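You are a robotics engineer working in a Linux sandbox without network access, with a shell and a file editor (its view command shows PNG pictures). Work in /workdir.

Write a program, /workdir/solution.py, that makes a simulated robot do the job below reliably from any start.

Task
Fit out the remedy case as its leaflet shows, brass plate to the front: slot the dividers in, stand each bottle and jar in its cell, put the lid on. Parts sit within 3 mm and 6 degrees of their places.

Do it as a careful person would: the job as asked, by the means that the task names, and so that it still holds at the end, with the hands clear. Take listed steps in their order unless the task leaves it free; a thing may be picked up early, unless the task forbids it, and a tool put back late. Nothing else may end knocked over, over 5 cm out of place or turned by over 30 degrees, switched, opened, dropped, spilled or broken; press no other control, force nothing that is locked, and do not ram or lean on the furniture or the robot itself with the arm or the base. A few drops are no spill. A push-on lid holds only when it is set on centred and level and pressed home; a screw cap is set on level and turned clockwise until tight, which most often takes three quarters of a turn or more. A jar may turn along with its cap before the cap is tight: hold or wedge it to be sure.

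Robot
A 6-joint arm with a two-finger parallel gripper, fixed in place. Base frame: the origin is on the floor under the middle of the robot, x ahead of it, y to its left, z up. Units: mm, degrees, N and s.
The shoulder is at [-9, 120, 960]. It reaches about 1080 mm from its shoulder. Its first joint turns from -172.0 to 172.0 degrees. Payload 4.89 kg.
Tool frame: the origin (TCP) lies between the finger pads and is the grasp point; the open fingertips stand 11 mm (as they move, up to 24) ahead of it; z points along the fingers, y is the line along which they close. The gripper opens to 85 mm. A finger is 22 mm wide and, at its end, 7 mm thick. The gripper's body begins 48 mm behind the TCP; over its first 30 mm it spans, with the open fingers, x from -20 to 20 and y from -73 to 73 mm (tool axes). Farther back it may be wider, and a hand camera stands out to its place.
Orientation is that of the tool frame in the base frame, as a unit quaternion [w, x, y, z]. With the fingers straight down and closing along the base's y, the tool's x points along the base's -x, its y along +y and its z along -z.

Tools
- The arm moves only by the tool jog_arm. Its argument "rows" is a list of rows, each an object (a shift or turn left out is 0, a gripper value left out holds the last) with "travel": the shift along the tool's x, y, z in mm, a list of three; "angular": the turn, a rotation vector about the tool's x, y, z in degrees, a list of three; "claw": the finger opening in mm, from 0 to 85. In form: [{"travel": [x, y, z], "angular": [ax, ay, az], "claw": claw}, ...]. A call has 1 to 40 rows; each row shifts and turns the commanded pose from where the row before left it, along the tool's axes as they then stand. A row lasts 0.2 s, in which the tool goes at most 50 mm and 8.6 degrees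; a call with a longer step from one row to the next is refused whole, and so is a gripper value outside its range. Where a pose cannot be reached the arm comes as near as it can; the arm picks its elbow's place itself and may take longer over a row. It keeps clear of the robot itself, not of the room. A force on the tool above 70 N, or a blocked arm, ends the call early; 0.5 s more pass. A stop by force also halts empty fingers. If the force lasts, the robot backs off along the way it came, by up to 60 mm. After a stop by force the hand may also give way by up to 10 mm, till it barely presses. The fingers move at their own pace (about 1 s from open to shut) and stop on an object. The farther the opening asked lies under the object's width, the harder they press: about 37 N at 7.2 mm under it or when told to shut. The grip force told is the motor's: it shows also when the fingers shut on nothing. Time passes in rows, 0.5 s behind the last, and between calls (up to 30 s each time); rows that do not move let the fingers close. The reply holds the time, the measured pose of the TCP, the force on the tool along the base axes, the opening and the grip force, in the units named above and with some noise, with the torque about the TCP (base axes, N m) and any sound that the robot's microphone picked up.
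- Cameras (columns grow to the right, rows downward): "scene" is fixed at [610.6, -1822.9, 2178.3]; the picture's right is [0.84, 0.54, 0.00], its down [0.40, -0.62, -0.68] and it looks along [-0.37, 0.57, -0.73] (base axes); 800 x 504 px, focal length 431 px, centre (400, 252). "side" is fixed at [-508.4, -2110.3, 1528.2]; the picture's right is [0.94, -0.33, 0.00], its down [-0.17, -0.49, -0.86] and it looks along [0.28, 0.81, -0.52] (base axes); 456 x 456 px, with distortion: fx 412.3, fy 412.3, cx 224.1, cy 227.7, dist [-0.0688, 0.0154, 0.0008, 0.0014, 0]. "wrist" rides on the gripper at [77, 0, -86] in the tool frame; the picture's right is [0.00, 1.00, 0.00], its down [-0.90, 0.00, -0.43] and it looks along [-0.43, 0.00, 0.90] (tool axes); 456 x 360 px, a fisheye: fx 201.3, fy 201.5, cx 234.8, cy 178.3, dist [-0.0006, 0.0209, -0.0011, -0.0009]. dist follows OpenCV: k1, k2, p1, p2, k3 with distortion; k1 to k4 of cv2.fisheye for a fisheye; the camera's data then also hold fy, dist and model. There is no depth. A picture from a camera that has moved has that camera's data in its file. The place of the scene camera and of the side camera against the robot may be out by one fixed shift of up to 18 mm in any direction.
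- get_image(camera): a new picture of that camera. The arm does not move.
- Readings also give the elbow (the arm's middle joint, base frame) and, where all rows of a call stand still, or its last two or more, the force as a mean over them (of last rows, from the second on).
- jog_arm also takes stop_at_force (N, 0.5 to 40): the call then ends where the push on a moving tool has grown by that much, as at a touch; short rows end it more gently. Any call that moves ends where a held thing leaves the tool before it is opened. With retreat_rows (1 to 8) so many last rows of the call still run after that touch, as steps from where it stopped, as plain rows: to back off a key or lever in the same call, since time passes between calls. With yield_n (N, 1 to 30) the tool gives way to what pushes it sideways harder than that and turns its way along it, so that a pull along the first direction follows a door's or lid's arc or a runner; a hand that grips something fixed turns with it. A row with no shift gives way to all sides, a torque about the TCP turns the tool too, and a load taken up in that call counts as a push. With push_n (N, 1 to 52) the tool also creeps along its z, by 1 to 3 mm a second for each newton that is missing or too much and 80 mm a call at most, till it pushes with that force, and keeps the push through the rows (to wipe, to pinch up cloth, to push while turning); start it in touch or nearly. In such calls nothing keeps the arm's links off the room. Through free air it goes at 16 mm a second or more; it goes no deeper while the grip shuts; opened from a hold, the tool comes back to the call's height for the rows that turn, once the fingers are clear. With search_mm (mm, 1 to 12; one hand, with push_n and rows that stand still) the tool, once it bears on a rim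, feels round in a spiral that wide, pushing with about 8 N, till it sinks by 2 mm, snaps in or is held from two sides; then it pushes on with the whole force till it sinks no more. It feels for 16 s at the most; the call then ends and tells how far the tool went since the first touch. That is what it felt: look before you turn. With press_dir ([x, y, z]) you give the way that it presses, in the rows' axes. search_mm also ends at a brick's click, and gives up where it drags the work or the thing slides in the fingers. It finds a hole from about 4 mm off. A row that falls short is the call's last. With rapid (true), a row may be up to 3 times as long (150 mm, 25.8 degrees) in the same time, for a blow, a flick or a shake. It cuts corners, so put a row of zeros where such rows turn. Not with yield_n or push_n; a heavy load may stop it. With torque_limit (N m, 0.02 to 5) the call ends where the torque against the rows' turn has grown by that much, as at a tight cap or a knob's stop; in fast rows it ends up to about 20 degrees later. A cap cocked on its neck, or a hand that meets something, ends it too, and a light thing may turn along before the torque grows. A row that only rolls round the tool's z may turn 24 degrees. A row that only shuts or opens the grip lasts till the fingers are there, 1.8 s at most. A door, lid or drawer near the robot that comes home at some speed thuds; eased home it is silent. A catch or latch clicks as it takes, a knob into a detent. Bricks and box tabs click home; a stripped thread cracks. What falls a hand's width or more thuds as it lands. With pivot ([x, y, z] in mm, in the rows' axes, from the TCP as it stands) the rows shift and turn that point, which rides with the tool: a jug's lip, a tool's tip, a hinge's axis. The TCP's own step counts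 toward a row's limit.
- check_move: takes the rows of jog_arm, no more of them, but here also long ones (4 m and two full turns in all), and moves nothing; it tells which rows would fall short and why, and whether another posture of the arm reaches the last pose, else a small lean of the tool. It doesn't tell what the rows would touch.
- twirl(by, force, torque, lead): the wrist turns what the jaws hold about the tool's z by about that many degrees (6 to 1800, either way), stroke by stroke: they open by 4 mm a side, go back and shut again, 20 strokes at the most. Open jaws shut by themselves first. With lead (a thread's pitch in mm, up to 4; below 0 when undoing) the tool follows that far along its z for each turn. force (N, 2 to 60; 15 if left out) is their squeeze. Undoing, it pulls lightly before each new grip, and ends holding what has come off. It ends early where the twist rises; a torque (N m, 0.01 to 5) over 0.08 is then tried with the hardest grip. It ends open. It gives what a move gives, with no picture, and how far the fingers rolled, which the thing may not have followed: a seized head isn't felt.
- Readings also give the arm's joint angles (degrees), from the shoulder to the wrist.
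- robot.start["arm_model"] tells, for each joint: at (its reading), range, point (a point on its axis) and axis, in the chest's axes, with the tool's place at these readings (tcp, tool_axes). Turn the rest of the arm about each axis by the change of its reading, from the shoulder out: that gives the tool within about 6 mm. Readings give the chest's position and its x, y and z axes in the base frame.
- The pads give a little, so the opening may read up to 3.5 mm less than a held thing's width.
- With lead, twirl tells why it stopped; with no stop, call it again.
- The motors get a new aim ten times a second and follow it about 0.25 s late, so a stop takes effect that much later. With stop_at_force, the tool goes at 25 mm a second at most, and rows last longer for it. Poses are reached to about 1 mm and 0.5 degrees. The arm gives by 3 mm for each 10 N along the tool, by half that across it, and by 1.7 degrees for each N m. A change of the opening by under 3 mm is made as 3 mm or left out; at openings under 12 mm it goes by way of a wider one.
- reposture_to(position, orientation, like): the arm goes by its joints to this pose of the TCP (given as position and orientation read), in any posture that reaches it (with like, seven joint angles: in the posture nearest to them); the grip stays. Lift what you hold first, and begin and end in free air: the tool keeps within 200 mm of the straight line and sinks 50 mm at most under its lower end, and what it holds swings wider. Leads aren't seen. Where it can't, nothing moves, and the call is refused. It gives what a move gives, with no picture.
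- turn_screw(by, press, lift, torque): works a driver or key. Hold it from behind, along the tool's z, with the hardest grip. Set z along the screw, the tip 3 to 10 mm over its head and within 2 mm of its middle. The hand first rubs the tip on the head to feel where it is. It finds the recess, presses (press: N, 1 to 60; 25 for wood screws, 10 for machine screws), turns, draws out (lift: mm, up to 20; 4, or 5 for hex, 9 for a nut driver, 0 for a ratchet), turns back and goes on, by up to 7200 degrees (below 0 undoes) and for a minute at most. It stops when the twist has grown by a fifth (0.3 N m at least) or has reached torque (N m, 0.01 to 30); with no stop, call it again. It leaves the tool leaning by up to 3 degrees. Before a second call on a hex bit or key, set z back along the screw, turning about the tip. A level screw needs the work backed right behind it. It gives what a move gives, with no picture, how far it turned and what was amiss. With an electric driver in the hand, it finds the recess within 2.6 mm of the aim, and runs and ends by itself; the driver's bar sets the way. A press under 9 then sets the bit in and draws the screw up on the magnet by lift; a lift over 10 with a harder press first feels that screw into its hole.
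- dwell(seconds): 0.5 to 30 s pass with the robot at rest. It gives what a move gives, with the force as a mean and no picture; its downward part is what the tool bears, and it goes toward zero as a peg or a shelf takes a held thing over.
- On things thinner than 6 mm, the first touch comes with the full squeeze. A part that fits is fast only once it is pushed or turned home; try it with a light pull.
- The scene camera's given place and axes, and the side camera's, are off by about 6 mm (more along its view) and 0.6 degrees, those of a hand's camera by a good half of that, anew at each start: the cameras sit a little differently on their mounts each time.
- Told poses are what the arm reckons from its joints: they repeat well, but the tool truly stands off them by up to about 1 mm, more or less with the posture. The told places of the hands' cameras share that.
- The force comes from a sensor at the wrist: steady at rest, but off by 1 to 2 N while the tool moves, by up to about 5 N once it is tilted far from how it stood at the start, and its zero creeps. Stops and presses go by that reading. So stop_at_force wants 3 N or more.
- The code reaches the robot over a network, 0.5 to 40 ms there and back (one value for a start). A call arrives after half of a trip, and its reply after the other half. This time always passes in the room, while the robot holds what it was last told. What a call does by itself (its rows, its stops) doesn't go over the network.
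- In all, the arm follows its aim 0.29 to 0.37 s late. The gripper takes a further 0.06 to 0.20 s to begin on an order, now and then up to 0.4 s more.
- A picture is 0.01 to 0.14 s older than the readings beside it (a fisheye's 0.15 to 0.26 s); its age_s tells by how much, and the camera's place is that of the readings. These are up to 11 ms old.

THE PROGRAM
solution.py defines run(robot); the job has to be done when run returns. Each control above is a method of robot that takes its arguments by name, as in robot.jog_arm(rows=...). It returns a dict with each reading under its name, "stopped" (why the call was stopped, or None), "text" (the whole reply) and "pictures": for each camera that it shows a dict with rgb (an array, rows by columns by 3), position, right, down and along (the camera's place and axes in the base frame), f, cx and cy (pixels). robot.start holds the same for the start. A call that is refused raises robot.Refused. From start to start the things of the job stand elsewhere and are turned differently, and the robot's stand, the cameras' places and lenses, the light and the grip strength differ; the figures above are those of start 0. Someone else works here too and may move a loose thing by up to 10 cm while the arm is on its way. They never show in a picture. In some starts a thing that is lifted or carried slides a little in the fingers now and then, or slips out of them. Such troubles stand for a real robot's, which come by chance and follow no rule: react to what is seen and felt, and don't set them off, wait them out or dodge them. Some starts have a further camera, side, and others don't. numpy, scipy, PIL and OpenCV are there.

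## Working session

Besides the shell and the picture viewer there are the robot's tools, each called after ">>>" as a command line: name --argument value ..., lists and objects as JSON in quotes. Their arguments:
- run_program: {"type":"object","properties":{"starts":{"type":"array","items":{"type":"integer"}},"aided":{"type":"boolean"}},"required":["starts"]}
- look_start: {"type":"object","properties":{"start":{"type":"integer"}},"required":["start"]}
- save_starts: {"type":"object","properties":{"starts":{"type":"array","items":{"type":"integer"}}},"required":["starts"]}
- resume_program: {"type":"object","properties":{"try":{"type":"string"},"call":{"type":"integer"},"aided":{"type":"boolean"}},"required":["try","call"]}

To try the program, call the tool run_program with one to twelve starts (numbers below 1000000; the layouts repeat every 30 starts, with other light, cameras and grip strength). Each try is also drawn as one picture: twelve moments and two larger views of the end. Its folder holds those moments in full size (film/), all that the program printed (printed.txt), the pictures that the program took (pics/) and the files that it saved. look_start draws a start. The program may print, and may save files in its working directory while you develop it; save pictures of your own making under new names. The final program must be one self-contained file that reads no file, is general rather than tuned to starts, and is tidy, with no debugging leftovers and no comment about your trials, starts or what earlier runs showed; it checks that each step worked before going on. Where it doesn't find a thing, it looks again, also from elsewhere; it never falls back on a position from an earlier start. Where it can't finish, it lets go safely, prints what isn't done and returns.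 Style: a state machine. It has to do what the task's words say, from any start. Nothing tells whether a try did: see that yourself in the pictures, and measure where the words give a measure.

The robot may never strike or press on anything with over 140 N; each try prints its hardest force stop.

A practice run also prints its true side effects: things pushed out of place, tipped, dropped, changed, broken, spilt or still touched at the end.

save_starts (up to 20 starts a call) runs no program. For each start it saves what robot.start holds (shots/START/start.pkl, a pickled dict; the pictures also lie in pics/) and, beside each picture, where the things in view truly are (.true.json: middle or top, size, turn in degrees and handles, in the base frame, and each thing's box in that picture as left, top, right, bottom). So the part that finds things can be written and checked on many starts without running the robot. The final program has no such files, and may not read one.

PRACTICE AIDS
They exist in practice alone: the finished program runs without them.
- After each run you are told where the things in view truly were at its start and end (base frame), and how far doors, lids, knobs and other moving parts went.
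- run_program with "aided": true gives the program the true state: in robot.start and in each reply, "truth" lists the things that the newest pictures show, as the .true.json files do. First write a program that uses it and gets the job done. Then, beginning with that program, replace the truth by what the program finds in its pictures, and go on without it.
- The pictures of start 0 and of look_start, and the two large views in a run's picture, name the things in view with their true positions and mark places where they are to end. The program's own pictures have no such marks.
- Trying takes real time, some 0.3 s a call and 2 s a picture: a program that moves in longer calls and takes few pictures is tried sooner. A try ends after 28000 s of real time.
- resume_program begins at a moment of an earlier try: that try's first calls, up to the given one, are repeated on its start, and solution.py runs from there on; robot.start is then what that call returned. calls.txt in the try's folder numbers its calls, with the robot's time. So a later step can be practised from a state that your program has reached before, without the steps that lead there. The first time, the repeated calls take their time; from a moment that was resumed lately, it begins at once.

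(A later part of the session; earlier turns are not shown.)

```bash
cd /workdir/src; sed -n 1,260p f_stray.py
```

```text
# ------------------------------------------------------------------------------------- a part astray

STAND_OFF = 45.0     # the hand comes up to a hold along its fingers, from this far back


class Ground:
    """Heights of the mat and of all that stands on it, on a grid of 1 mm."""
    SIZE = np.array([800, 1200])

    def __init__(self, middle, blocks):
        """Each block is given by its corners, the last at the level that it sets: a later block may cut into an earlier."""
        self.middle, self.blocks = middle, blocks
        self.to_grid = frame((*self.SIZE / 2, 0)) @ inv(middle)
        heights = np.full(self.SIZE[::-1], -MAT_HEIGHT, np.float32)
        for corners in blocks:
            corners = carry(self.to_grid, corners)
            cv2.fillConvexPoly(heights, cv2.convexHull(np.rint(corners[:, :2]).astype(np.int32)), corners[-1, 2])
        self.least, self.most = cv2.erode(heights, None, iterations=2), cv2.dilate(heights, None, iterations=2)

    @classmethod
    def round_case(cls, case, dividers, others):
        """The mat, the leaflet behind it, the case, the racks, their slots and grooves, and the other parts."""
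        blocks = [block(case @ frame((425 + rise, -115, rise + 40)), (200, 305), 0) for rise in range(0, 200, 25)]
        blocks += [block(raised(case, start), half, end - start) for half, start, end in
                   ((MAT_HALF, -MAT_HEIGHT, 0), (CASE_HALF, 0, CASE_SHOULDER), ((45, 105), CASE_SHOULDER, CASE_LIP),
                    ((41, 101), CASE_LIP, 51), ((38, 98), 51, CASE_FLOOR))]
        blocks += [block(rack.pose, rack.half, rack.height) for rack in {part.rack for part in dividers}]
        for part in dividers:
            depth, half = part.rack.height - origin(part.slot)[2], (part.half_length + 1, PLATE_HALF_THICK)
            blocks += [block(raised(part.rack.pose @ part.slot, depth), half, -depth), block(case @ part.goal, half, 0)]
        return cls(case, blocks).with_parts(others)

    def with_parts(self, parts):
        blocks = [carry(part.pose, corners) for part in parts for corners in part.blocks()]
        blocks = [np.vstack([corners, corners[corners[:, 2].argmax()]]) for corners in blocks]
        return Ground(self.middle, self.blocks + sorted(blocks, key=lambda corners: corners[-1, 2]))

    def edges(self):
        """The edges of the blocks that are boxes."""
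        boxes = [corners for corners in self.blocks if len(corners) < 10 and np.ptp(corners[:, 2]) > 1]
        return joined([line(box[i], box[i + step], Z, int(norm(box[i] - box[i + step])))
                       for box, i, step in product(boxes, range(8), (1, 2, 4)) if not i & step])

    def clearance(self, points, at_best=False):
        """How far the lowest of the points is over the ground, at worst or at best."""
        local = carry(self.to_grid, points)
        column, row = np.moveaxis(np.clip(np.rint(local[..., :2]), 0, self.SIZE - 1).astype(int), -1, 0)
        return (local[..., 2] - (self.least if at_best else self.most)[row, column]).min(-1)


def change_map(before, after, level):
    """Where two pictures from the same place differ, from 0 to 1."""
    ground = np.mgrid[-150:151:50, -200:201:50, 0:1].reshape(3, -1).T + np.r_[origin(after.pose)[:2], level]
    warp, _ = cv2.findHomography(before.project(ground), after.project(ground))
    aligned = cv2.warpPerspective(before.rgb, warp, after.rgb.shape[1::-1], borderMode=cv2.BORDER_REPLICATE)
    shift, _ = cv2.phaseCorrelate(*(np.log(rgb[20:200, 100:360, 2]) for rgb in (aligned, after.rgb)),
                                  cv2.createHanningWindow((260, 180), cv2.CV_32F))
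    if 1.0 < norm(shift) < 30.0:    # the mat has slid on the table
        aligned = ndimage.shift(aligned, (shift[1], shift[0], 0), order=1, mode='nearest')
    old, new = (cv2.GaussianBlur(np.log(rgb), (0, 0), 1.0) for rgb in (aligned, after.rgb))
    new -= np.median((new - old)[60:240, 100:360], axis=(0, 1))
    slack = 0.4 * (cv2.dilate(old, None) - cv2.erode(old, None))
    change = np.maximum(abs(new - old) - slack, 0).max(-1)
    return change ** 2 / (change ** 2 + (2 * FAINT_EDGE) ** 2)


def trace(view, poses, edges):
    """For each pose, the pixels that edges fall on and which of twelve directions they run in."""
    pixels = view.project(carry_all(poses, edges.points))
    along = view.project(carry_all(poses, edges.points + edges.along)) - pixels
    return pixels, np.rint(np.arctan2(along[..., 1], along[..., 0]) * 12 / np.pi).astype(int) % 12


def edge_maps(view, blurs, known):
    """For each blur and direction, how much an edge stands out at each pixel. The known edges count for less."""
    down, right = np.gradient(cv2.GaussianBlur(np.log(view.rgb), (0, 0), 0.7), axis=(0, 1))
    strength = np.float32([edge_strength(np.cos(angle) * down - np.sin(angle) * right, None)
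                           for angle in np.arange(12) * np.pi / 12])
    strength = np.maximum(strength - 1.5 * np.roll(strength, 6, axis=0), 0)
    pixels, direction = trace(view, np.eye(4)[None], known)
    shown, taken = view.shows(pixels), np.zeros_like(strength)
    taken[(direction[shown], *np.rint(pixels[shown]).astype(int).T[::-1])] = 1
    strength *= (1 - 0.35 * ndimage.maximum_filter(taken, (3, 5, 5), mode='wrap')) / (strength + 0.7 * FAINT_EDGE)

    def blurred(width):
        return ndimage.gaussian_filter(strength, (0, width, width))
    return {blur: blurred(blur) - 0.6 * blurred(blur + 3) for blur in blurs}


def carry_all(poses, points):
    return points @ poses[:, :3, :3].transpose(0, 2, 1) + poses[:, None, :3, 3]


def read_off(view, image, pixels, *layer):
    """Values of a map that was made from a view; 0 where the view shows nothing."""
    shown = view.shows(pixels)
    column, row = np.moveaxis(np.rint(pixels * shown[..., None]).astype(int), -1, 0)
    return shown * image[(*layer, row, column)]


def toward(view, poses, middle):
    """For each pose of a part, the direction from its middle to the camera, in its own axes."""
    eye = carry_all(inv(poses), origin(view.pose)[None])[:, 0] - middle
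    return eye / norm(eye, axis=1, keepdims=True)


class Hunt:
    """Finds a part that may lie anywhere and anyhow: tries many poses, and improves on the best ones."""
    COARSE, MEDIUM, FINE = BLURS = (2.5, 1.2, 0.6)
    ATTITUDES: tuple    # for each way to lie: how widely yaw, pitch and roll are spread, and the roll in the middle
    PLACES: int         # how many places are looked at from close by, at most
    LEAST: float        # score that counts as a find
    SURE: float         # score at which no other place is looked at

    def __init__(self, part, others, ground, views, likely):
        self.part, self.ground, self.likely = part, ground, likely
        self.others = np.vstack([carry(other.pose, other.core) for other in others] + [np.zeros(3)])
        self.random = np.random.default_rng(part.hunts)
        self.pictures, self.wide_count = [(view, self.maps(view)) for view in views], len(views)
        spots = carry(ground.middle, lattice((-210, -500, -10), (230, 500, 110), 5.0))
        spots = spots[self.in_range(spots) & (ground.clearance(spots[:, None], at_best=True) > part.half.min() - 3)]
        self.poses = self.guesses(spots[np.argsort(-self.promise(spots))[:2500]])

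    def in_range(self, points):
        return np.ones(len(points), bool)

    def maps(self, view):
        return edge_maps(view, self.BLURS, self.ground.edges())

    def guesses(self, spots):
        """Good poses near the likely ones and, in each attitude, on the ground at the spots."""
        scatter = [nudge(step) for step in self.random.normal(0, (6, 2, 4, 6, 5, 1), (1000, 6))]
        groups = [pose @ scatter for pose in self.likely]
        for spread, roll in self.ATTITUDES:
            angles = self.random.normal((heading(self.likely[0]), 0, roll), spread, (5000, 3))
            angles[::2, 0] += 180
            poses = np.tile(np.eye(4), (len(angles), 1, 1))
            poses[:, :3, :3] = Rotation.from_euler('ZYX', angles, degrees=True).as_matrix()
            poses[:, :3, 3] = self.random.choice(spots, len(poses))
            poses = poses @ frame(-self.part.middle)
            skins = carry_all(poses, self.part.skin)
            poses[:, 2, 3] -= np.clip(0, self.ground.clearance(skins), self.ground.clearance(skins, at_best=True)) - 1
            groups.append(poses)
        poses = np.vstack([self.climb(poses, (120, 5.0, 4, self.COARSE), (30, 3.0, 8, self.COARSE),
                                      (10, 2.0, 10, self.MEDIUM)) for poses in groups])
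        return self.best(np.vstack([poses, poses @ frame(2 * self.part.middle, roll=180)]), self.MEDIUM)

    def places(self):
        """The likeliest places, to be looked at from close by."""
        places, middles = [], carry_all(self.poses, self.part.middle[None])[:, 0]
        for place in middles[self.in_range(middles)]:
            if all(norm(place - other) > 70 for other in places):
                places.append(place)
        return places[:self.PLACES]

    def refine(self, place, views):
        """With views of a place from close by: the best score, and its pose."""
        self.pictures[self.wide_count:] = [(view, self.maps(view)) for view in views]
        close = norm(carry_all(self.poses, self.part.middle[None])[:, 0] - place, axis=1) < 70
        poses = np.vstack([self.poses[close], self.guesses(self.random.normal(place, 30, (2500, 3)))])
        poses = self.climb(poses, (60, 2.0, 12, self.MEDIUM), (16, 1.0, 20, self.FINE), (4, 0.4, 20, self.FINE))
        return self.score(poses, self.FINE)[0], poses[0]

    def best_guess(self):
        """The likeliest pose without a closer look, or None."""
        return self.part.bedded(self.poses[0], self.ground) if self.score(self.poses[:1], self.MEDIUM) > self.LEAST else None

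    def best(self, poses, blur):
        """The poses from the best to the worst, without those that are much like a better one."""
        poses = poses[np.argsort(-self.score(poses, blur))]
        marks = carry_all(poses, self.part.landmarks).reshape(len(poses), -1)
        return poses[np.sort(np.unique(marks // (4 * blur), axis=0, return_index=True)[1])]

    def climb(self, poses, *stages):
        """In each stage, keep so many poses and try steps of such a size on them. Gives the best pose first."""
        middle, half = self.part.middle, self.part.half
        for keep, size, rounds, blur in stages:
            poses = self.best(poses, blur)[:keep]
            for _ in range(rounds):
                steps = self.random.normal(0, size, (6 * len(poses), 6)) * self.random.integers(0, 2, (6 * len(poses), 6))
                steps[::6] = 0
                turns = Rotation.from_rotvec(steps[:, 3:] / np.maximum(np.roll(half, 1), np.roll(half, 2)))
                pivots = middle + self.random.uniform(-1, 1, (len(steps), 3)) * half
                tries = np.tile(np.eye(4), (len(steps), 1, 1))
                tries[:, :3, :3], tries[:, :3, 3] = turns.as_matrix(), steps[:, :3] + pivots - turns.apply(pivots)
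                tries = np.repeat(poses, 6, axis=0) @ tries
                scores = self.score(tries, blur).reshape(-1, 6)
                poses = tries[scores.argmax(1) + 6 * np.arange(len(poses))][np.argsort(-scores.max(1))]
        return poses

    def score(self, poses, blur):
        """It lies steadily, in range, not inside another part, and not as it was hunted down in vain."""
        middles = carry_all(poses, self.part.middle[None])
        overlap = np.maximum(1 - norm(middles - self.others, axis=2).min(1) / (16.5 + self.part.half.min()), 0)
        too_far = ~self.in_range(middles[:, 0])
        tried = sum(self.like(poses, pose) for pose in self.part.tried)
        return self.steadiness(poses) + self.likeliness(poses) - 0.6 * overlap - too_far - 0.06 * tried

    def like(self, poses, pose):
        """How much each of the poses is like the one, from 0 to 1."""
        middle, axis = self.part.middle, self.part.axis
        close = norm(carry_all(poses, middle[None])[:, 0] - carry(pose, middle), axis=1) < 12
        return close * (poses[:, :3, :3] @ axis @ (pose[:3, :3] @ axis)) ** 8

    def steadiness(self, poses):
        """It neither sinks into the ground nor floats, and it is borne on all sides of its middle."""
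        points = carry_all(poses, self.part.skin)
        gaps = self.ground.clearance(points[:, :, None])
        sunk, aloft = -self.ground.clearance(points, at_best=True) - 1.0, np.maximum(gaps.min(1) - 2.5, 0)
        outward = (points - carry_all(poses, self.part.middle[None])) @ circle(0, 1, 8).outward.T
        borne = (outward - 5 * np.maximum(gaps - aloft[:, None] - 3.5, 0)[..., None]).max(1).min(1)
        return -0.01 * (np.maximum(sunk, 0) + aloft + np.clip(-borne - 3, 0, 10))


class VesselHunt(Hunt):
    """A bottle or jar shows by its colour and its edges."""
    ATTITUDES = (((180, 2, 2), 0), ((180, 0, 2), 90), ((180, 0, 25), 90), ((180, 0, 180), 0))
    PLACES, LEAST, SURE = 3, 0.33, 0.5

    def __init__(self, part, others, ground, views):
        self.edges, self.patches = part.shape.side_edges(), part.shape.patches()
        super().__init__(part, others, ground, views, [ground.middle @ part.goal])
        self.wide_count = 0

    def in_range(self, points):
        """Not on the leaflet, which has pictures of it."""
        return np.all(carry(inv(self.ground.middle), points)[:, ::2] < (215, 125), axis=1)

    def maps(self, view):
        """Beside the edges, where the vessel's colour stands out in the picture, and where it is darker than round about."""
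        miss, trust = hue_miss(view.balanced(view.rgb), self.part.colours[0])
        grey = np.log(view.rgb.mean(-1))
        contrast = np.mean(np.log(view.rgb / (cv2.medianBlur(np.uint8(view.rgb - DARK), 71) + DARK)) ** 2, axis=-1)
        shades = np.float32([(1 + trust) / 2 * np.exp(-(miss / 0.17) ** 2) * contrast / (contrast + 0.015),
                             np.clip(ndimage.grey_closing(grey, 19) - grey, 0, 0.8)])
        return {blur: (edges, ndimage.gaussian_filter(shades, (0, blur + 0.5, blur + 0.5)))
                for blur, edges in super().maps(view).items()}

    def promise(self, spots):
        total, seen = 0.0, 0.0
        for view, maps in self.pictures:
            marks, pixels = np.tensordot((2.0, self.part.colours[0] == WHITE), maps[self.FINE][1], 1), view.project(spots)
            total += read_off(view, cv2.GaussianBlur(marks, (0, 0), 5) - cv2.GaussianBlur(marks, (0, 0), 15), pixels)
            seen += view.shows(pixels)
        return total / np.maximum(seen, 2) - (self.ground.clearance(spots[:, None]) > 45)

    def score(self, poses, blur):
        """Its edges and patches are turned toward each camera. Views from nearby count for more."""
        points, facing, signs = self.patches
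        total, seen, most = 0.0, 0.0, 0.0
        for view, maps in self.pictures:
            eye = toward(view, poses, self.part.middle)
            turn = np.tile(np.eye(4), (len(poses), 1, 1))
            turn[:, :3, :3] = Rotation.from_rotvec(np.arctan2(eye[:, 1:2], eye[:, :1]) * Z).as_matrix()
            shown, eye = poses @ turn, np.einsum('nij,ni->nj', turn[:, :3, :3], eye)
            edge_map, shades = maps[blur]
            edges = read_off(view, edge_map, *trace(view, shown, self.edges)) * np.clip(2 * eye @ self.edges.outward.T, 0, 1)
            pixels = view.project(carry_all(shown, points))
            shading = sum(sign * read_off(view, shade, pixels) for sign, shade in zip(signs.T, shades))
```

```bash
cd /workdir/src; sed -n 261,500p f_stray.py
```

```text
            nearness = np.minimum(260 / norm(poses[:, :3, 3] - origin(view.pose), axis=1), 1) ** 3
            total += nearness * (edges.mean(1) + np.mean(shading * np.clip(2 * eye @ facing.T - 0.4, 0, 1), 1))
            seen, most = seen + nearness * view.shows(pixels).mean(1), most + nearness
        return super().score(poses, blur) + total / np.maximum(seen, 0.7 * most)

    def likeliness(self, poses):
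        """Less of it shows when it stands upright, and still less in a cell."""
        cells = carry(self.ground.middle, [(*cell, CASE_FLOOR + 3) for _, cell, _ in PLAN])
        in_cell = norm(poses[:, None, :3, 3] - cells, axis=2).min(1) < 8
        return np.clip(40 * poses[:, 2, 2] - 39, 0, 1) * (0.07 + 0.13 * in_cell)


class DividerHunt(Hunt):
    """A divider is pale and thin. It shows by its edges, and by what has changed since it was picked up."""
    ATTITUDES = (((6, 12, 4), 0), ((180, 3, 2), 0), ((180, 180, 5), 0), ((180, 180, 180), 0), ((180, 1, 1), 90),
                 ((6, 6, 90), 90))
    PLACES, LEAST, SURE = 2, 0.15, 0.45

    def __init__(self, part, others, ground, views, before):
        self.slot, left = part.rack.pose @ part.slot, part.left_at
        self.left_at = [] if left is None else [left @ frame(roll=roll) for roll in (0, 90, -90) if left[2, 2] > 0.9 or not roll]
        sides = plate_sides(part.half_length, part.notches, part.notch_span)
        self.edges = joined(sides)
        self.on_side = np.repeat(np.eye(len(sides)), [len(side.points) for side in sides], axis=0)
        self.changes, vacated = [], []
        for old, new in zip(before, views):
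            change = change_map(old, new, origin(ground.middle)[2] + 25)
            pixels = new.project(carry(self.slot, lattice((-part.half[0] - 3, -4, 8), (part.half[0] + 3, 4, 42), 3.0)))
            vacated.extend(read_off(new, change, pixels)[new.shows(pixels)])
            cv2.fillConvexPoly(change, cv2.convexHull(np.rint(pixels).astype(np.int32)), 0.5)
            self.changes.append((new, {blur: cv2.GaussianBlur(change - 0.5, (0, 0), blur) for blur in self.BLURS}))
        self.slot_odds = np.clip(0.62 - np.mean(vacated), 0.04, 0.3)
        super().__init__(part, others, ground, views, [self.slot, part.pose, *self.left_at[1:]])

    def in_range(self, points):
        """It is looked for near its last known place, till that has failed twice."""
        return (norm((points - carry(self.part.pose, PLATE_MIDDLE))[:, :2], axis=1) < 140) | (len(self.part.tried) >= 2)

    def promise(self, spots):
        change = sum(read_off(view, cv2.GaussianBlur(maps[self.FINE] + 0.4, (0, 0), 5), view.project(spots))
                     for view, maps in self.changes)
        return change - 9 * np.any(abs(carry(inv(self.ground.middle), spots)[:, :2] - (40, 120)) > (190, 280), axis=1)

    def score(self, poses, blur):
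        return super().score(poses, blur) + self.change_score(poses, blur) + self.edge_score(poses, blur)

    def likeliness(self, poses):
        """It tends to be in its slot, or where it was set down or fell over from there. It is seldom upside down."""
        corners = carry_all(inv(self.slot) @ poses, self.part.corners)
        over_slot = np.all(abs(corners[..., :2]) < (self.part.half_length + 20, 9), axis=(1, 2))
        in_slot = self.slot_odds * over_slot * np.clip(1 - corners[..., 2].min(1) / 20, 0, 1)
        as_left = sum(self.like(poses, pose) * (poses[:, :3, 0] @ pose[:3, 0]) ** 8 for pose in self.left_at)
        return in_slot + 0.2 * as_left + 0.1 * np.minimum(poses[:, 2, 2], 0)

    def change_score(self, poses, blur):
        """How well it covers what has changed."""
        change, seen = 0.0, 0.0
        for view, maps in self.changes:
            pixels = view.project(carry_all(poses, self.part.face))
            change += (abs(toward(view, poses, PLATE_MIDDLE)[:, 1]) + 0.3) * read_off(view, maps[blur], pixels).mean(1)
            seen += view.shows(pixels).mean(1)
        return 0.35 * change / np.maximum(seen, 2)

    def edge_score(self, poses, blur):
        """How well all edges fit, with more weight on the two sides that fit worst."""
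        edges, fits, weights, seen = self.edges, 0.0, 0.0, 0.0
        for view, maps in self.pictures:
            pixels, direction = trace(view, poses, edges)
            eye, shown = toward(view, poses, PLATE_MIDDLE), view.shows(pixels)
            in_sight = np.where(eye[:, 1:2] * edges.points[:, 1] > 0, 1, np.clip(1.3 * eye @ edges.outward.T, 0, 1))
            weight = shown * in_sight * (1.0001 - (eye @ edges.along.T) ** 2) ** 0.25 * 2 / len(edges.points)
            fits += weight * read_off(view, maps[blur], pixels, direction) @ self.on_side
            weights, seen = weights + weight @ self.on_side, seen + shown.mean(1)
        worst = np.sort(fits / (weights + 0.02), axis=1)[:, :2]
        return np.sum(fits - 0.055 * weights, axis=1) / np.maximum(seen, len(self.pictures) - 2) + worst.sum(1) / 3


@dataclass
class Hold:
    """A way to hold a part: by its faces, pinched between two opposite edges or ends, or with the fingertips alone."""
    tool: np.ndarray     # in the part's frame
    width: float
    opening: float
    cost: float
    bite: float = -1.0   # how far the fingertips go on once they have come down on something

    @property
    def by_faces(self):
        return 0 < self.width < PLATE_HEIGHT

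    def fits(self, ground, pose, back=0.0):
        """Whether the hand has room, open and shut. In a pinch the fingertips may come down to the ground."""
        tool = pose @ self.tool @ frame(-(back or (0.0 if self.by_faces else 6.0)) * Z)
        openings = (self.opening,) if back else (self.opening, self.width + 2)
        return all(ground.clearance(carry(tool, hand_shape(opening))) > 2.5 for opening in openings)

    def before(self, pose):
        return pose @ self.tool @ frame(-STAND_OFF * Z)


def face_holds(half_length):
    for tilt, share, z, opening in product(range(-180, 180, 15), (0, -0.35, 0.35, -0.7, 0.7, -0.9, 0.9), (4, 12, 28, 36),
                                           (20.0, 12.0)):
        inset = min((1 - abs(share)) * half_length, z, PLATE_HEIGHT - z)
        cost = abs(share) + (12 - inset) / 8 + (20 - opening) / 4
        yield Hold(hand((share * half_length, 0, z), 0, tilt) @ frame(-12 * Z), 3.2, opening, cost)


def pinches(square, width, opening, tilts, skews, cost):
    """Pinches like a square one: with the hand tilted, with one finger deeper, or with the corners of the fingertips."""
    for tilt, skew, corner in product(tilts, skews, (0, -9, 9)):
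        deeper = 1.5 + abs(np.radians(skew)) * width / 2
        tool = square @ frame(pitch=-tilt, roll=skew) @ frame((corner, 0, deeper - tip(opening)))
        yield Hold(tool, width, opening, cost + abs(skew) / 3 + abs(corner) / 9 + abs(np.sin(np.radians(2 * tilt))))


@cache
def plate_holds(half_length):
    holds, middle = list(face_holds(half_length)), PLATE_HEIGHT / 2
    for share in (0, -0.25, 0.25, -0.5, 0.5, -0.85, 0.85):
        if 2 * half_length < WIDEST:
            holds += pinches(hand((0, 0, middle * (1 + share)), 90), 2 * half_length, WIDEST, range(-180, 180, 15),
                             (0, -10, 10), 2 + 3 * share ** 2)
        for face, yaw, opening in product((-90, 90), (0, 180), (52.0, 46.0)):
            holds += pinches(frame((share * half_length, 0, middle), roll=face) @ hand((0, 0, 0), yaw), PLATE_HEIGHT, opening,
                             (0, -20, 20), range(-20, 21, 5), 3 * share ** 2 + (52 - opening) / 6)
    room = (half_length + 1.0, 4.0, middle + 1.0)
    return [hold for hold in holds
            if not np.all(abs(carry(hold.tool, hand_shape(hold.opening)) - middle * Z) < room, axis=1).any()]


@cache
def vessel_holds(shape):
    """Round its body or its stopper, with the fingertips more or less far past its axis, or between its two ends."""
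    holds = []
    places = [(z, shape.radius, abs(z - 36) / 20) for z in (10, 24, 36, shape.shoulder - 4)]
    for (z, radius, cost), tilt, yaw, past, spare in product(places + [(shape.height - 6, shape.stopper_radius, 2.0)],
                                                             range(-180, 180, 15), (0, -15, 15), (10, 5, 0), (18, 8)):
        if past + 11 * abs(np.cos(np.radians(tilt))) > 4 and (z < shape.neck or abs(tilt) <= 90):
            holds.append(Hold(hand(z * Z, yaw, tilt) @ frame((past - tip(2 * radius)) * Z), 2 * radius, 2 * radius + spare,
                              cost + abs(yaw) / 8 + (10 - past) ** 2 / 40 + (18 - spare) / 5))
    for yaw, tilt in product((-90, 90), (0, -20, 20)):
        tool = frame(shape.height / 2 * Z, pitch=90) @ hand((0, 0, 0), yaw, tilt) @ frame((1 - tip(WIDEST)) * Z)
        holds.append(Hold(tool, shape.height, WIDEST, 6.0))
    return holds


def plan_move(arm, ground, part, holds, stances, either_way=True):
    """A hold that takes the part from where it lies to one of the stances, which differ only in place and yaw.

    Half a turn makes no difference to the part, so it may count as lying either way round.
    Gives its pose as counted, the hold and the stance; or None.
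    """
    with_part = ground.with_parts([part])
    options = []
    for pose, hold in product((part.pose, part.pose @ frame(yaw=180))[:1 + either_way], holds):
        leans = np.array([lean(pose @ hold.tool), lean(stances[0] @ hold.tool)])
        if leans.max() < 68:
            options.append((hold.cost + np.sum((leans / 30) ** 2) + (twist(pose @ hold.tool) / 100) ** 2, pose, hold))
    refused = set()

    def reaches(tool, *way):
        attitude = np.rint(10 * tool[:3, :3]).astype(int).tobytes(), tuple(origin(tool) // 150)
        if attitude not in refused and not arm.route(*way):
            refused.add(attitude)
        return attitude not in refused

    for _, pose, hold in sorted(options, key=first):
        if not (hold.fits(ground, pose) and hold.fits(ground, pose, 20.0) and hold.fits(with_part, pose, STAND_OFF)):
            continue
        tool = pose @ hold.tool
        fetch = [hold.before(pose), hold.before(pose), tool @ frame(8 * Z), leant(tool, 1.1), raised(tool, HEADROOM + 20)]
        for stance in sorted(stances, key=lambda stance: twist(stance @ hold.tool)):
            goal = stance @ hold.tool
            back = leant(hold.before(stance), 1.1)
            if (hold.fits(ground, stance) and reaches(tool, *fetch)
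                    and reaches(goal, *fetch, raised(goal, HEADROOM + 20), goal, back, raised(back, HEADROOM))):
                return pose, hold, stance
    return None


def pushes(half_length, under):
    """Holds with the shut fingers on the ground beside an edge, given a level frame on the ground under the middle."""
    for side, yaw, slope, roll in product(range(0, 360, 90), range(0, 360, 90), (0, 20), (0, -20, 20)):
        tool = frame(pitch=slope, roll=roll) @ hand((0, 0, 0), yaw)
        tips = carry(tool, block(frame(TIP * Z), (11, 7), 0))
        lowest = tips[tips[:, 2] < tips[:, 2].min() + 1]
        back = lowest[:, 0].max() + 4.0 + (PLATE_HEIGHT / 2 if side % 180 else half_length)
        at = -np.array([back, lowest[:, 1].mean(), lowest[0, 2]])
        yield Hold(under @ frame(yaw=side) @ frame(at) @ tool, 0.0, 0.0, abs(roll) / 10)


def presses(level):
    """Holds with both fingertips on the upper face, given a level frame in the middle."""
    for yaw, tilt, opening in product(range(0, 360, 30), (0, 20, -20), (36.0, 16.0, 0.0)):
        if opening * abs(np.cos(np.radians(yaw))) < 20:
            tool = level @ hand(PLATE_HALF_THICK * Z, yaw, tilt) @ frame(-tip(opening) * Z)
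            yield Hold(tool, 0.0, opening, (abs(tilt) - opening) / 10, bite=2.0)


def plan_slide(arm, ground, divider):
    """Like plan_move, for sliding a lying divider to a nearby place where it can be pinched.

    It is pushed by an edge or, where there is no room beside it, drawn along under the fingertips.
    """
    pose, half_length = divider.pose, divider.half_length
    centre = carry(pose, PLATE_MIDDLE)
    level = inv(pose) @ frame(centre, np.degrees(np.arctan2(pose[1, 0], pose[0, 0])))
    under = level @ frame((carry(pose, divider.corners)[:, 2].min() - centre[2]) * Z)
    grips = [hold for hold in plate_holds(half_length) if not hold.by_faces and lean(pose @ hold.tool) < 45]
    face = lattice((-half_length, 0, 0), (half_length, 0, PLATE_HEIGHT), 5.0)

    def slid(step, share):
        x, y, yaw = np.multiply(step, share)
        return frame(centre + ground.middle[:3, :3] @ (x, y, 0), yaw) @ frame(-centre) @ pose

    def room(pose):
        return ground.clearance(carry(pose, face), at_best=True)

    def goals(yaws):
        for step in sorted(product(range(-96, 97, 16), range(-64, 65, 16), yaws), key=norm)[1:]:
            way = [slid(step, share) for share in np.linspace(0, 1 + 10 / norm(step), 6)]
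            if min(map(room, way)) > min(room(pose), 0) - 0.5 and any(hold.fits(ground, slid(step, 1)) for hold in grips):
                yield way[-1]

    def leads_to(goal, hold):
        wanted, pushed = carry(goal, PLATE_MIDDLE) - centre, centre - carry(pose @ hold.tool, TIP * Z)
        return hold.bite > 0 or wanted @ pushed > 0.85 * norm(wanted) * norm(pushed)

    for holds, yaws in ((list(pushes(half_length, under)), [0]), (list(presses(level)), range(-30, 31, 10))):
        for goal in islice(goals(yaws), 8):
            plan = plan_move(arm, ground, divider, [hold for hold in holds if leads_to(goal, hold)], [goal], either_way=False)
            if plan:
                return plan
    return None
```

```bash
cd /workdir/src; sed -n 1,280p g_job.py
```

```text
# -------------------------------------------------------------------------------------- state machine

WORK_AREA = frame((700, 100, 750))      # about the middle of the table's part that the arm reaches
MOST_SETBACKS, MOST_HUNTS = 10, 16      # for one part
WORST_MATCH = 0.24                      # of a vessel's colours and outline with what is seen


class Job:
    """Each state is a method that does one step, checks it and gives the next state."""

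    def __init__(self, robot):
        self.arm = Arm(robot)
        self.parts = all_parts()
        self.part = self.parts[0]
        self.case = None
        self.rim = None
        self.before = []        # views of the ground from before a divider was picked up
        self.grip = None        # pose of the tool in the part's frame
        self.held = None        # pose of the held part in the tool frame
        self.bend = 0.0         # how far the way up from the grip bends toward the robot
        self.misses = 0         # how often the held part has not gone in
        self.seat_gap = 0.0     # how far above its seat the part was let go

    def run(self):
        state = self.find_case
        while state:
            try:
                state = state()
            except (Trouble, self.arm.robot.Refused) as trouble:
                state = self.after_trouble(state, trouble)

    def after_trouble(self, state, trouble):
        print(f'{self.part.name}: {trouble}')
        self.part.setbacks += 1
        if state == self.give_up:
            return self.report
        if isinstance(trouble, Dropped):
            self.hold(None)
        if self.part.setbacks > MOST_SETBACKS:
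            return self.give_up
        if self.rim is None:
            return self.find_case
        if state == self.survey and self.part.setbacks < 4:
            return self.survey
        if self.held is not None:
            return self.put_down
        if isinstance(self.part, Divider):
            return self.start_over
        return {Dropped: self.search, Missing: self.search, Stuck: self.take_out}.get(type(trouble), self.start_over)

    # ---- the case

    def find_case(self):
        """Find the case by its dots, and look at them from six sides to learn how the camera sits on the hand."""
        arm = self.arm
        for x, y in ((0, 0), (0, 300), (0, -300), (-200, 0)):
            view = arm.look(carry(WORK_AREA, (x - 80, y, 0)), 470.0, 0.0, opening=85.0)
            guess, match = find_dots(view, WORK_AREA @ frame((x, y, 0)), (300, 480))
            if match > 0.6:
                break
        else:
            raise Missing('the case is not to be seen')
        views, poses = [], []
        for distance, yaw, tilt, roll in ((260, 0, 0, 0), (220, 0, -18, 0), (200, 0, 18, 0), (205, 90, 0, 0),
                                          (230, 0, 0, 20), (205, -90, 0, 0)):
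            arm.table = origin(guess)[2] + (0 if poses else 10)
            view = arm.look(carry(guess, CASE_FLOOR * Z), distance, heading(guess) + yaw, tilt, roll)
            pose, _ = find_dots(view, guess, (40, 40))
            correction, share = fit([view], pose, lambda eye: DOTS, None, (4, 4, 12, 0, 0, 4))
            if share > 0.55:
                views.append(view)
                poses.append(pose @ correction)
                guess = poses[0]
        if len(views) < 5 or max(gap(pose, guess) for pose in poses) > 20:
            raise Missing('the dots in the case are not clear')
        self.case, arm.correction = calibrate(views, poses)
        arm.mat, arm.table, arm.gains = self.case, origin(self.case)[2], colour_balance(views, self.case)
        self.rim = Rim(self.views_of_case(CASE_SHOULDER, 185.0), self.case)
        return self.survey

    def views_of_case(self, height, distance):
        return [self.arm.look(carry(self.case, (-5, y, height)), distance, heading(self.case)) for y in (70, -70)]

    def watch_case(self):
        """Measure the case, which is loose, from above both ends. Gives the two views."""
        for _ in range(4):
            views = self.views_of_case(CASE_SHOULDER, 185.0)
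            correction, share = fit(views, self.case, CASE_OUTLINE, BRIGHTER, (6, 6, 0, 0, 0, 3))
            match, pose = max((self.rim.find(views, guess) for guess in (self.case, self.case @ correction)), key=first)
            if match < 0.55 and share < 0.45:
                share, pose = find_box(self.views_of_case(0.0, 380.0), CASE_HALF, CASE_SHOULDER, BRIGHTER, self.case,
                                       (110, 110), range(-45, 46, 3))
                self.case = pose if share > 0.3 else self.case
                continue
            before, self.case = self.case, pose if match >= 0.55 else self.case @ correction
            if gap(before, self.case) < 4.0:
                return views
        raise Trouble('the case is not to be seen')

    def in_case(self, pose):
        return np.all(abs(origin(inv(self.case) @ pose)[:2]) < CASE_HALF)

    # ---- finding a part

    def survey(self):
        """Look over all the parts."""
        self.survey_lid(wide=False)
        self.survey_vessels()
        self.survey_racks(wide=False)
        return self.next_part

    def next_part(self):
        waiting = [part for part in self.parts if not part.done]
        if not waiting:
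            return self.report
        self.part, self.before = waiting[0], []
        return self.search if self.part.pose is None else self.look_at_part()

    def start_over(self):
        """Free the hand and look again where the part was."""
        self.arm.grip(max(self.arm.opening, self.part.width + 8))
        self.arm.rise()
        in_doubt = self.part.pose is None or self.part.setbacks % 3 == 0 and not self.before
        return self.search if in_doubt else self.look_at_part()

    def look_at_part(self):
        """The state that looks at this kind of part, once its place is roughly known."""
        if isinstance(self.part, Divider):
            return self.hunt if self.before else self.record
        return self.hunt if isinstance(self.part, Vessel) and not is_upright(self.part.pose) else self.locate

    def search(self):
        """Look over the part's usual place, and more widely if it is not there."""
        part = self.part
        self.arm.rise()
        part.pose = None
        if isinstance(part, Vessel):
            self.survey_vessels()
            return self.hunt if part.pose is None or part.setbacks % 3 == 2 else self.locate
        for wide in (False, True):
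            (self.survey_lid if isinstance(part, Lid) else self.survey_racks)(wide)
            if part.pose is not None:
                return self.look_at_part()
        raise Missing('it is not to be seen')

    def views_round(self, x, y, height):
        """Three views of a place beside the case, from other spots after each setback."""
        turn = frame((min(x, 20), y, 0), yaw=20 * self.part.setbacks)
        return [self.arm.look(carry(self.case @ turn, spot), height, heading(self.case))
                for spot in ((-35, -70, 0), (40, 0, 0), (-35, 70, 0))]

    def survey_racks(self, wide):
        dividers = [part for part in self.parts if isinstance(part, Divider) and not part.done]
        for rack in dict.fromkeys(part.rack for part in dividers):
            rack.pose = self.find_rack(rack, wide)
        for part in dividers:
            part.pose = None if part.rack.pose is None else part.rack.pose @ part.slot

    def find_rack(self, rack, wide):
        around = self.case @ frame(rack.usual)
        views = [self.arm.look(carry(around, (x, y, 0)), 360.0 if wide else 250.0, heading(self.case) + yaw)
                 for x, y, yaw in ((0, -60, -90), (-30, 0, 0 if rack.usual[0] < 80 else -90), (0, 60, -90))]
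        share, pose = find_box(views, rack.half, rack.height, BLUER, around, (130, 130) if wide else (25, 25),
                               range(-45, 46, 3) if wide else range(-9, 10, 3))
        return pose if share > 0.3 else None

    def survey_vessels(self):
        """Find all bottles and jars that stand beside the case, and tell them apart by their colours."""
        waiting = [part for part in self.parts if isinstance(part, Vessel) and not part.done]
        found = []
        for x, y in ((-60, -255), (-70, 260)):
            views = self.views_round(x, y, 310.0)
            for guess, _ in scan(views, VESSEL_RINGS, None, self.case @ frame((x, y, 0)), (135, 170), cell=1.5, count=20):
                correction, share = max((fit(views, guess, shape.outline, None, (5, 5, 0, 0, 0, 0))
                                         for shape in (BOTTLE, JAR)), key=lambda each: each[1])
                colours = vessel_colours(views, guess @ correction)
                costs = [colour_miss(colours, part.colours) + max(0.0, 0.48 - share) for part in waiting]
                if not self.in_case(guess):
                    found.append((np.array(costs), guess @ correction))
        distinct = []
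        for costs, pose in sorted(found, key=lambda each: each[0].min()):
            if all(gap(pose, other) > 25 for _, other in distinct):
                distinct.append((costs, pose))
        costs = np.minimum([costs for costs, _ in distinct], WORST_MATCH)
        for place, number in zip(*linear_sum_assignment(costs)):
            waiting[number].pose = distinct[place][1] if costs[place, number] < WORST_MATCH else None

    def survey_lid(self, wide):
        lid = self.parts[-1]
        for x, y in [(90, -255)] + wide * [(-80, -255), (60, -420), (-130, 0), (-80, 260)]:
            lid.pose = find_lid(self.views_round(x, y, 340.0), self.case @ frame((x, y, 0)), (120, 120))
            if lid.pose is not None:
                break

    def locate(self):
        """Measure a loose part from close by, go over it, and make sure that it is still there."""
        views = [self.part.look(self.arm)]
        self.measure(views)
        self.go_over()
        views.append(self.arm.picture())
        self.measure(views[1:])
        self.measure(views)
        return self.pick

    def record(self):
        """Picture the ground between the case and the racks, so that a divider that falls there shows as a change."""
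        self.before = [self.arm.look(carry(self.case, (x, y, 0)), 300.0, heading(self.case), tilt, opening=20.0)
                       for x, y, tilt in ((-20, -60, -10), (-30, 40, 12), (15, 150, -10), (30, 260, 12))]
        return self.approach

    def approach(self):
        self.go_over()
        return self.pick

    def go_over(self):
        """Choose a grip that is in reach, and go over it."""
        arm, part = self.arm, self.part
        others = [other.pose for other in self.parts
                  if isinstance(other, Vessel) and other is not part and other.pose is not None]
        for part.pose, self.grip in part.grips(others):
            way = self.way_to(part.pose @ self.grip)
            if way:
                break
        else:
            raise OutOfReach('it is out of reach')
        arm.move(*way, opening=part.approach_opening)
        if arm.move(self.over(part.pose @ self.grip), step=5.0, touch=6.0, rest=1):
            raise Missing('something is in the way over it')

    def measure(self, views):
        pose = self.part.measure(views)
        if pose is None:
            raise Missing('it is not where it was')
        self.part.pose = pose

    def over(self, tool):
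        """A gripping pose, raised till the fingertips are over the part."""
        return raised(tool, self.part.top(self.part.pose)[2] + 10 - carry(tool, HAND_CORNERS)[:, 2].min())

    def lift(self, tool):
        """The way up from a gripping pose. At the edge of the reach, it bends toward the robot once the part is free."""
        top = raised(tool, self.arm.table + HEADROOM - origin(self.part.pose)[2])
        return raised(tool, 30.0), drawn_back(top, self.bend)

    def way_to(self, tool):
        """A way to the place over a gripping pose, if that and the lift from it are in reach with a little to spare."""
        farther = drawn_back(tool, -3.0)
        for self.bend in (0.0, 15.0)[:1 + isinstance(self.part, Divider)]:
            way = self.arm.route(self.over(tool), farther, *self.lift(farther))
            if way:
                return way
        return None

    # ---- moving a part

    def hold(self, held):
        """Note how the part sits in the hand, or that it has left it."""
        if held is None and self.held is not None:
            self.part.pose = self.arm.pose @ self.held
        self.held, self.part.left_at, self.arm.headroom = held, None, HEADROOM
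        self.arm.load = np.zeros((0, 3)) if held is None else carry(held, self.part.corners)

    def shut_fingers(self, width, opening):
        """Shut the fingers toward an opening, on something of this width."""
        arm = self.arm
        before = arm.opening
        arm.grip(opening)
        found = arm.opening
        if not width - 2.0 - 0.03 * width < found < width + 2.0:
            arm.grip(before)
            raise Missing(f'the fingers shut to {found:.0f} mm')

    def pick(self):
        arm, part = self.arm, self.part
        tool = part.pose @ self.grip
        arm.move(self.over(tool))
        if arm.move(tool, step=5.0, touch=6.0):
            raise Trouble('the fingers met something on the way down')
        arm.settle(tool)
```

```bash
cd /workdir/src; sed -n 281,545p g_job.py
```

```text
        free_force = arm.force
        self.shut_fingers(part.width, part.shut)
        self.hold(inv(self.grip))
        arm.ease(free_force)
        part.home, self.misses = arm.aim @ self.held, 0
        if isinstance(part, Divider):
            part.home = self.case @ frame((*FREE_SPOTS[0], 0), heading(part.goal))
        out, top = self.lift(arm.aim)
        arm.move(out, step=7.5)
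        arm.move(top, step=15.0)
        return self.insert

    def seat(self):
        """Where the held part belongs. A vessel is round: it goes in with the hand square to the case."""
        seat = self.case @ self.part.goal
        if isinstance(self.part, Vessel):
            seat = seat @ frame(yaw=-heading(self.grip))
        return seat

    def insert(self):
        """Carry the part over its seat, see how it sits in the fingers, and lower it till it bears."""
        arm, part = self.arm, self.part
        arm.travel(part.show_pose(self.seat()) @ inv(self.held), step=30.0, rest=1)
        if arm.opening < part.width - 2.0:
            raise Dropped('the fingers are empty')
        held = self.held @ part.measure_held(arm.picture(), arm.pose @ self.held)
        shift = ((0, 0), *part.second_tries)[self.misses]
        seat = self.seat() @ frame((*shift, 0))
        arm.travel(seat @ inv(held), step=20.0)
        seat = part.enter(arm, seat, held)
        if seat is not None and arm.move(raised(seat, -12.0) @ inv(held), step=2.5, touch=part.seating_force):
            self.seat_gap = origin(arm.pose @ held)[2] - origin(seat)[2]
            if self.seat_gap < part.well_in:
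                return self.release
        return self.draw_out

    def draw_out(self):
        """The part did not go in: lift it, make sure of the case and of the grip, and try again."""
        arm, part = self.arm, self.part
        print(f'{part.name}: it did not go in')
        arm.move(raised(arm.aim, 20.0), step=4.0)
        arm.rise()
        self.misses += 1
        if self.misses > len(part.second_tries):
            raise Trouble('it does not go in')
        if not isinstance(part, Lid):
            self.watch_case()
        return self.regrip if isinstance(part, Divider) else self.insert

    def set_down(self):
        """Lower the held part at its place beside the case, till it bears."""
        arm, tool = self.arm, self.part.home @ inv(self.held)
        arm.rise()
        arm.travel(tool, step=30.0, turn=6.0)
        if not arm.move(raised(tool, 15.0), step=5.0, touch=5.0):
            arm.move(raised(tool, -12.0), step=2.0, touch=4.0)

    def regrip(self):
        """Stand a divider on the mat between loose fingers, where it settles level, and take hold of it squarely."""
        arm, part = self.arm, self.part
        self.set_down()
        arm.grip(part.width + 6)
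        self.hold(None)
        self.grip = part.deep_grip(*part.grip_choices[0][:2])
        arm.move(part.home @ self.grip, step=2.5, turn=4.0, touch=6.0, rest=1)
        self.shut_fingers(part.width, part.shut)
        self.hold(inv(self.grip))
        arm.rise()
        return self.insert

    def put_down(self):
        """Set the held part down beside the case and let go of it."""
        arm, part = self.arm, self.part
        self.set_down()
        arm.grip(arm.opening + 10)
        self.hold(None)
        part.left_at = part.pose = part.bedded(part.pose, self.ground())
        arm.keep_over(carry(part.pose, part.corners))
        arm.move(arm.aim @ frame(-STAND_OFF * Z), step=5.0)
        arm.rise()
        return self.look_at_part()

    def release(self):
        arm, part = self.arm, self.part
        arm.grip(part.width + 8)
        self.hold(None)
        arm.keep_over(carry(part.pose, part.corners))
        arm.rise()
        return self.verify

    def verify(self):
        """See that the part sits in its place."""
        arm, part = self.arm, self.part
        if isinstance(part, Lid):
            views = self.views_of_case(CASE_SHOULDER + LID_TOP, 200.0)
        else:
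            views = self.watch_case()
        part.pose = self.case @ part.goal
        part.done = abs(self.seat_gap) < 3.0 and part.seen_seated(views, part.pose)
        return self.next_part if part.done else self.press

    def press(self):
        """Where it is in doubt whether the part is home, press on it lightly and feel how high it stands."""
        arm, part = self.arm, self.part
        heights = []
        for point in part.press_points():
            tool = part.pose @ hand(point, -90 * isinstance(part, Lid)) @ frame(-TIP * Z)
            arm.travel(tool, opening=0.0)
            if not arm.move(raised(tool, -8.0), step=2.5, touch=7.0):
                raise Missing('it is not in its place')
            heights.append(origin(arm.pose)[2] - origin(tool)[2])
            arm.rise()
        part.done = max(heights) < 2.5
        if part.done:
            return self.next_part
        part.pose = raised(part.pose, np.mean(heights))
        raise Stuck('it stands too high')

    def take_out(self):
        """Take a part that has stuck out of the case again."""
        self.arm.travel(self.part.pose @ self.grip, opening=self.part.approach_opening)
        return self.pick

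    # ---- a part astray

    def others(self, kind=Part):
        return [part for part in self.parts if isinstance(part, kind) and part is not self.part and part.pose is not None]

    def measure_ground(self):
        """If the case has moved, the mat may have slid with all that stands on it."""
        case = self.case
        self.watch_case()
        if norm(difference(case, self.case) * (1, 1, 1, 0, 0, 4)) > 1.5:
            for rack in {part.rack for part in self.parts if isinstance(part, Divider)}:
                pose = self.find_rack(rack, wide=False)
                rack.pose = rack.pose if pose is None else pose
            for part in self.others():
                if part.done or isinstance(part, Divider):
                    part.pose = self.case @ part.goal if part.done else part.rack.pose @ part.slot
        return self.ground()

    def ground(self):
        dividers = [part for part in self.parts if isinstance(part, Divider) and part.rack.pose is not None]
        return Ground.round_case(self.case, dividers, self.others())

    def start_hunt(self, ground):
        """Picture the ground again where a divider may have fallen, or the whole mat for a vessel, which rolls."""
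        arm, part, views = self.arm, self.part, []
        if isinstance(part, Vessel):
            standing = self.others(Vessel)
            views = [arm.look(carry(self.case, (x, y * np.sign(x), 0)), 330.0, heading(self.case), opening=40.0)
                     for x, y in product((50, -110), range(400, -401, -200))]
            for other in self.parts:
                if isinstance(other, Vessel) and other is not part and other.pose is None:    # it may have been toppled
                    other.pose = VesselHunt(other, self.others(Vessel), ground, views).best_guess()
            return VesselHunt(part, standing, ground, views)
        for view in self.before:
            arm.travel(view.tool, opening=20.0, rest=1)
            views.append(arm.picture())
        return DividerHunt(part, self.others(Divider), ground, views, self.before)

    def hunt(self):
        """Find the part, and see from four sides how it lies."""
        arm, part = self.arm, self.part
        part.hunts += 1
        if part.hunts > MOST_HUNTS:
            return self.give_up
        ground = self.measure_ground()
        hunt = self.start_hunt(ground)
        found, yaw = [(hunt.LEAST, None)], heading(self.case) + (0, 30, -30, 0)[len(part.tried) % 4]
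        for place in hunt.places():
            if max(found, key=first)[0] < hunt.SURE:
                with suppress(OutOfReach):
                    found.append(hunt.refine(place, [arm.look(place, 215.0, yaw, tilt, roll)
                                                     for tilt, roll in ((24, 0), (0, 24), (-16, 0), (0, -24))]))
        pose = max(found, key=first)[1]
        part.tried.append(np.eye(4) if pose is None else pose)
        if pose is None:
            raise Missing('it is not to be seen')
        part.pose = part.bedded(pose, ground)
        arm.keep_over(carry(part.pose, part.corners))
        if isinstance(part, Divider) or not is_upright(part.pose):
            return self.fetch
        if gap(part.pose, self.case @ part.goal) < 8.0:
            self.seat_gap = 0.0
            return self.verify
        return self.approach if self.in_case(part.pose) else self.locate

    def come_up(self, hold, short):
        """Go to a hold on the part, to so far short of it."""
        arm, pose = self.arm, self.part.pose
        tool = pose @ hold.tool @ frame(-short * Z)
        arm.travel(hold.before(pose), opening=hold.opening)
        if arm.move(hold.before(pose), step=5.0, touch=6.0) or arm.move(tool, step=2.5, touch=5.0):
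            tool = arm.aim @ frame(-3.0 * Z)
            if norm(difference(tool, pose @ hold.tool)[:3]) > 13.0:
                raise Trouble('the fingers met something on the way to it')
            arm.move(tool)
        arm.settle(tool)

    def fetch(self):
        """Take hold of the part so that it can be set down upright, or else in a way that is easier to go on from."""
        arm, part, ground = self.arm, self.part, self.ground()
        for stances in part.stances():
            plan = plan_move(arm, ground, part, part.holds(), [self.case @ stance for stance in stances])
            if plan:
                break
        else:
            return self.slide if isinstance(part, Divider) else self.postpone
        part.pose, hold, part.home = plan
        self.come_up(hold, 0.0 if hold.by_faces else 7.0)
        if not hold.by_faces and arm.move(part.pose @ hold.tool @ frame(6.0 * Z), step=0.6, touch=4.0, rest=2):
            arm.move(arm.aim @ frame(hold.bite * Z))
        self.shut_fingers(hold.width, max(hold.width - 9.0, 0.0))
        self.hold(inv(arm.pose) @ part.pose)
        part.tried, self.misses = [], 0
        arm.move(raised(arm.aim, 30.0), step=5.0)
        stays_upright = hold.by_faces and min(part.pose[2, 2], part.home[2, 2]) > 0.9
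        return self.regrip if isinstance(part, Divider) and stays_upright else self.put_down

    def postpone(self):
        """There is no room to take hold of the vessel: put the other vessels in first."""
        if all(part.done or part is self.part for part in self.parts[:-1]) or self.in_case(self.part.pose @ frame(self.part.middle)):
            raise Missing('the fingers cannot get at it')
        self.parts.remove(self.part)
        self.parts.insert(-1, self.part)
        return self.next_part

    def slide(self):
        """There is no room to take hold of the divider: slide it to where there is."""
        arm, part = self.arm, self.part
        plan = plan_slide(arm, self.ground(), part)
        if plan is None:
            raise Trouble('the fingers cannot get at it')
        part.pose, hold, goal = plan
        self.come_up(hold, 9.0)
        if not arm.move(part.pose @ hold.tool @ frame(12.0 * Z), step=1.0, touch=4.0, rest=2):
            raise Missing('there is nothing under the fingers')
        arm.move(arm.aim @ frame(hold.bite * Z), rest=2)
        arm.move(goal @ inv(part.pose) @ arm.aim, step=2.0, turn=2.0, touch=12.0)
        arm.move(arm.aim @ frame(-10.0 * Z))
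        arm.rise()
        part.pose, part.tried = goal, part.tried[:-1]
        return self.hunt

    # ---- the end

    def give_up(self):
        if self.held is not None:
            self.put_down()
        self.arm.rise()
        return self.report

    def report(self):
        waiting = [part.name for part in self.parts if not part.done]
        print('Not done: ' + ', '.join(waiting) if waiting else 'The case is fitted out and its lid is on.')


def run(robot):
    Job(robot).run()
```

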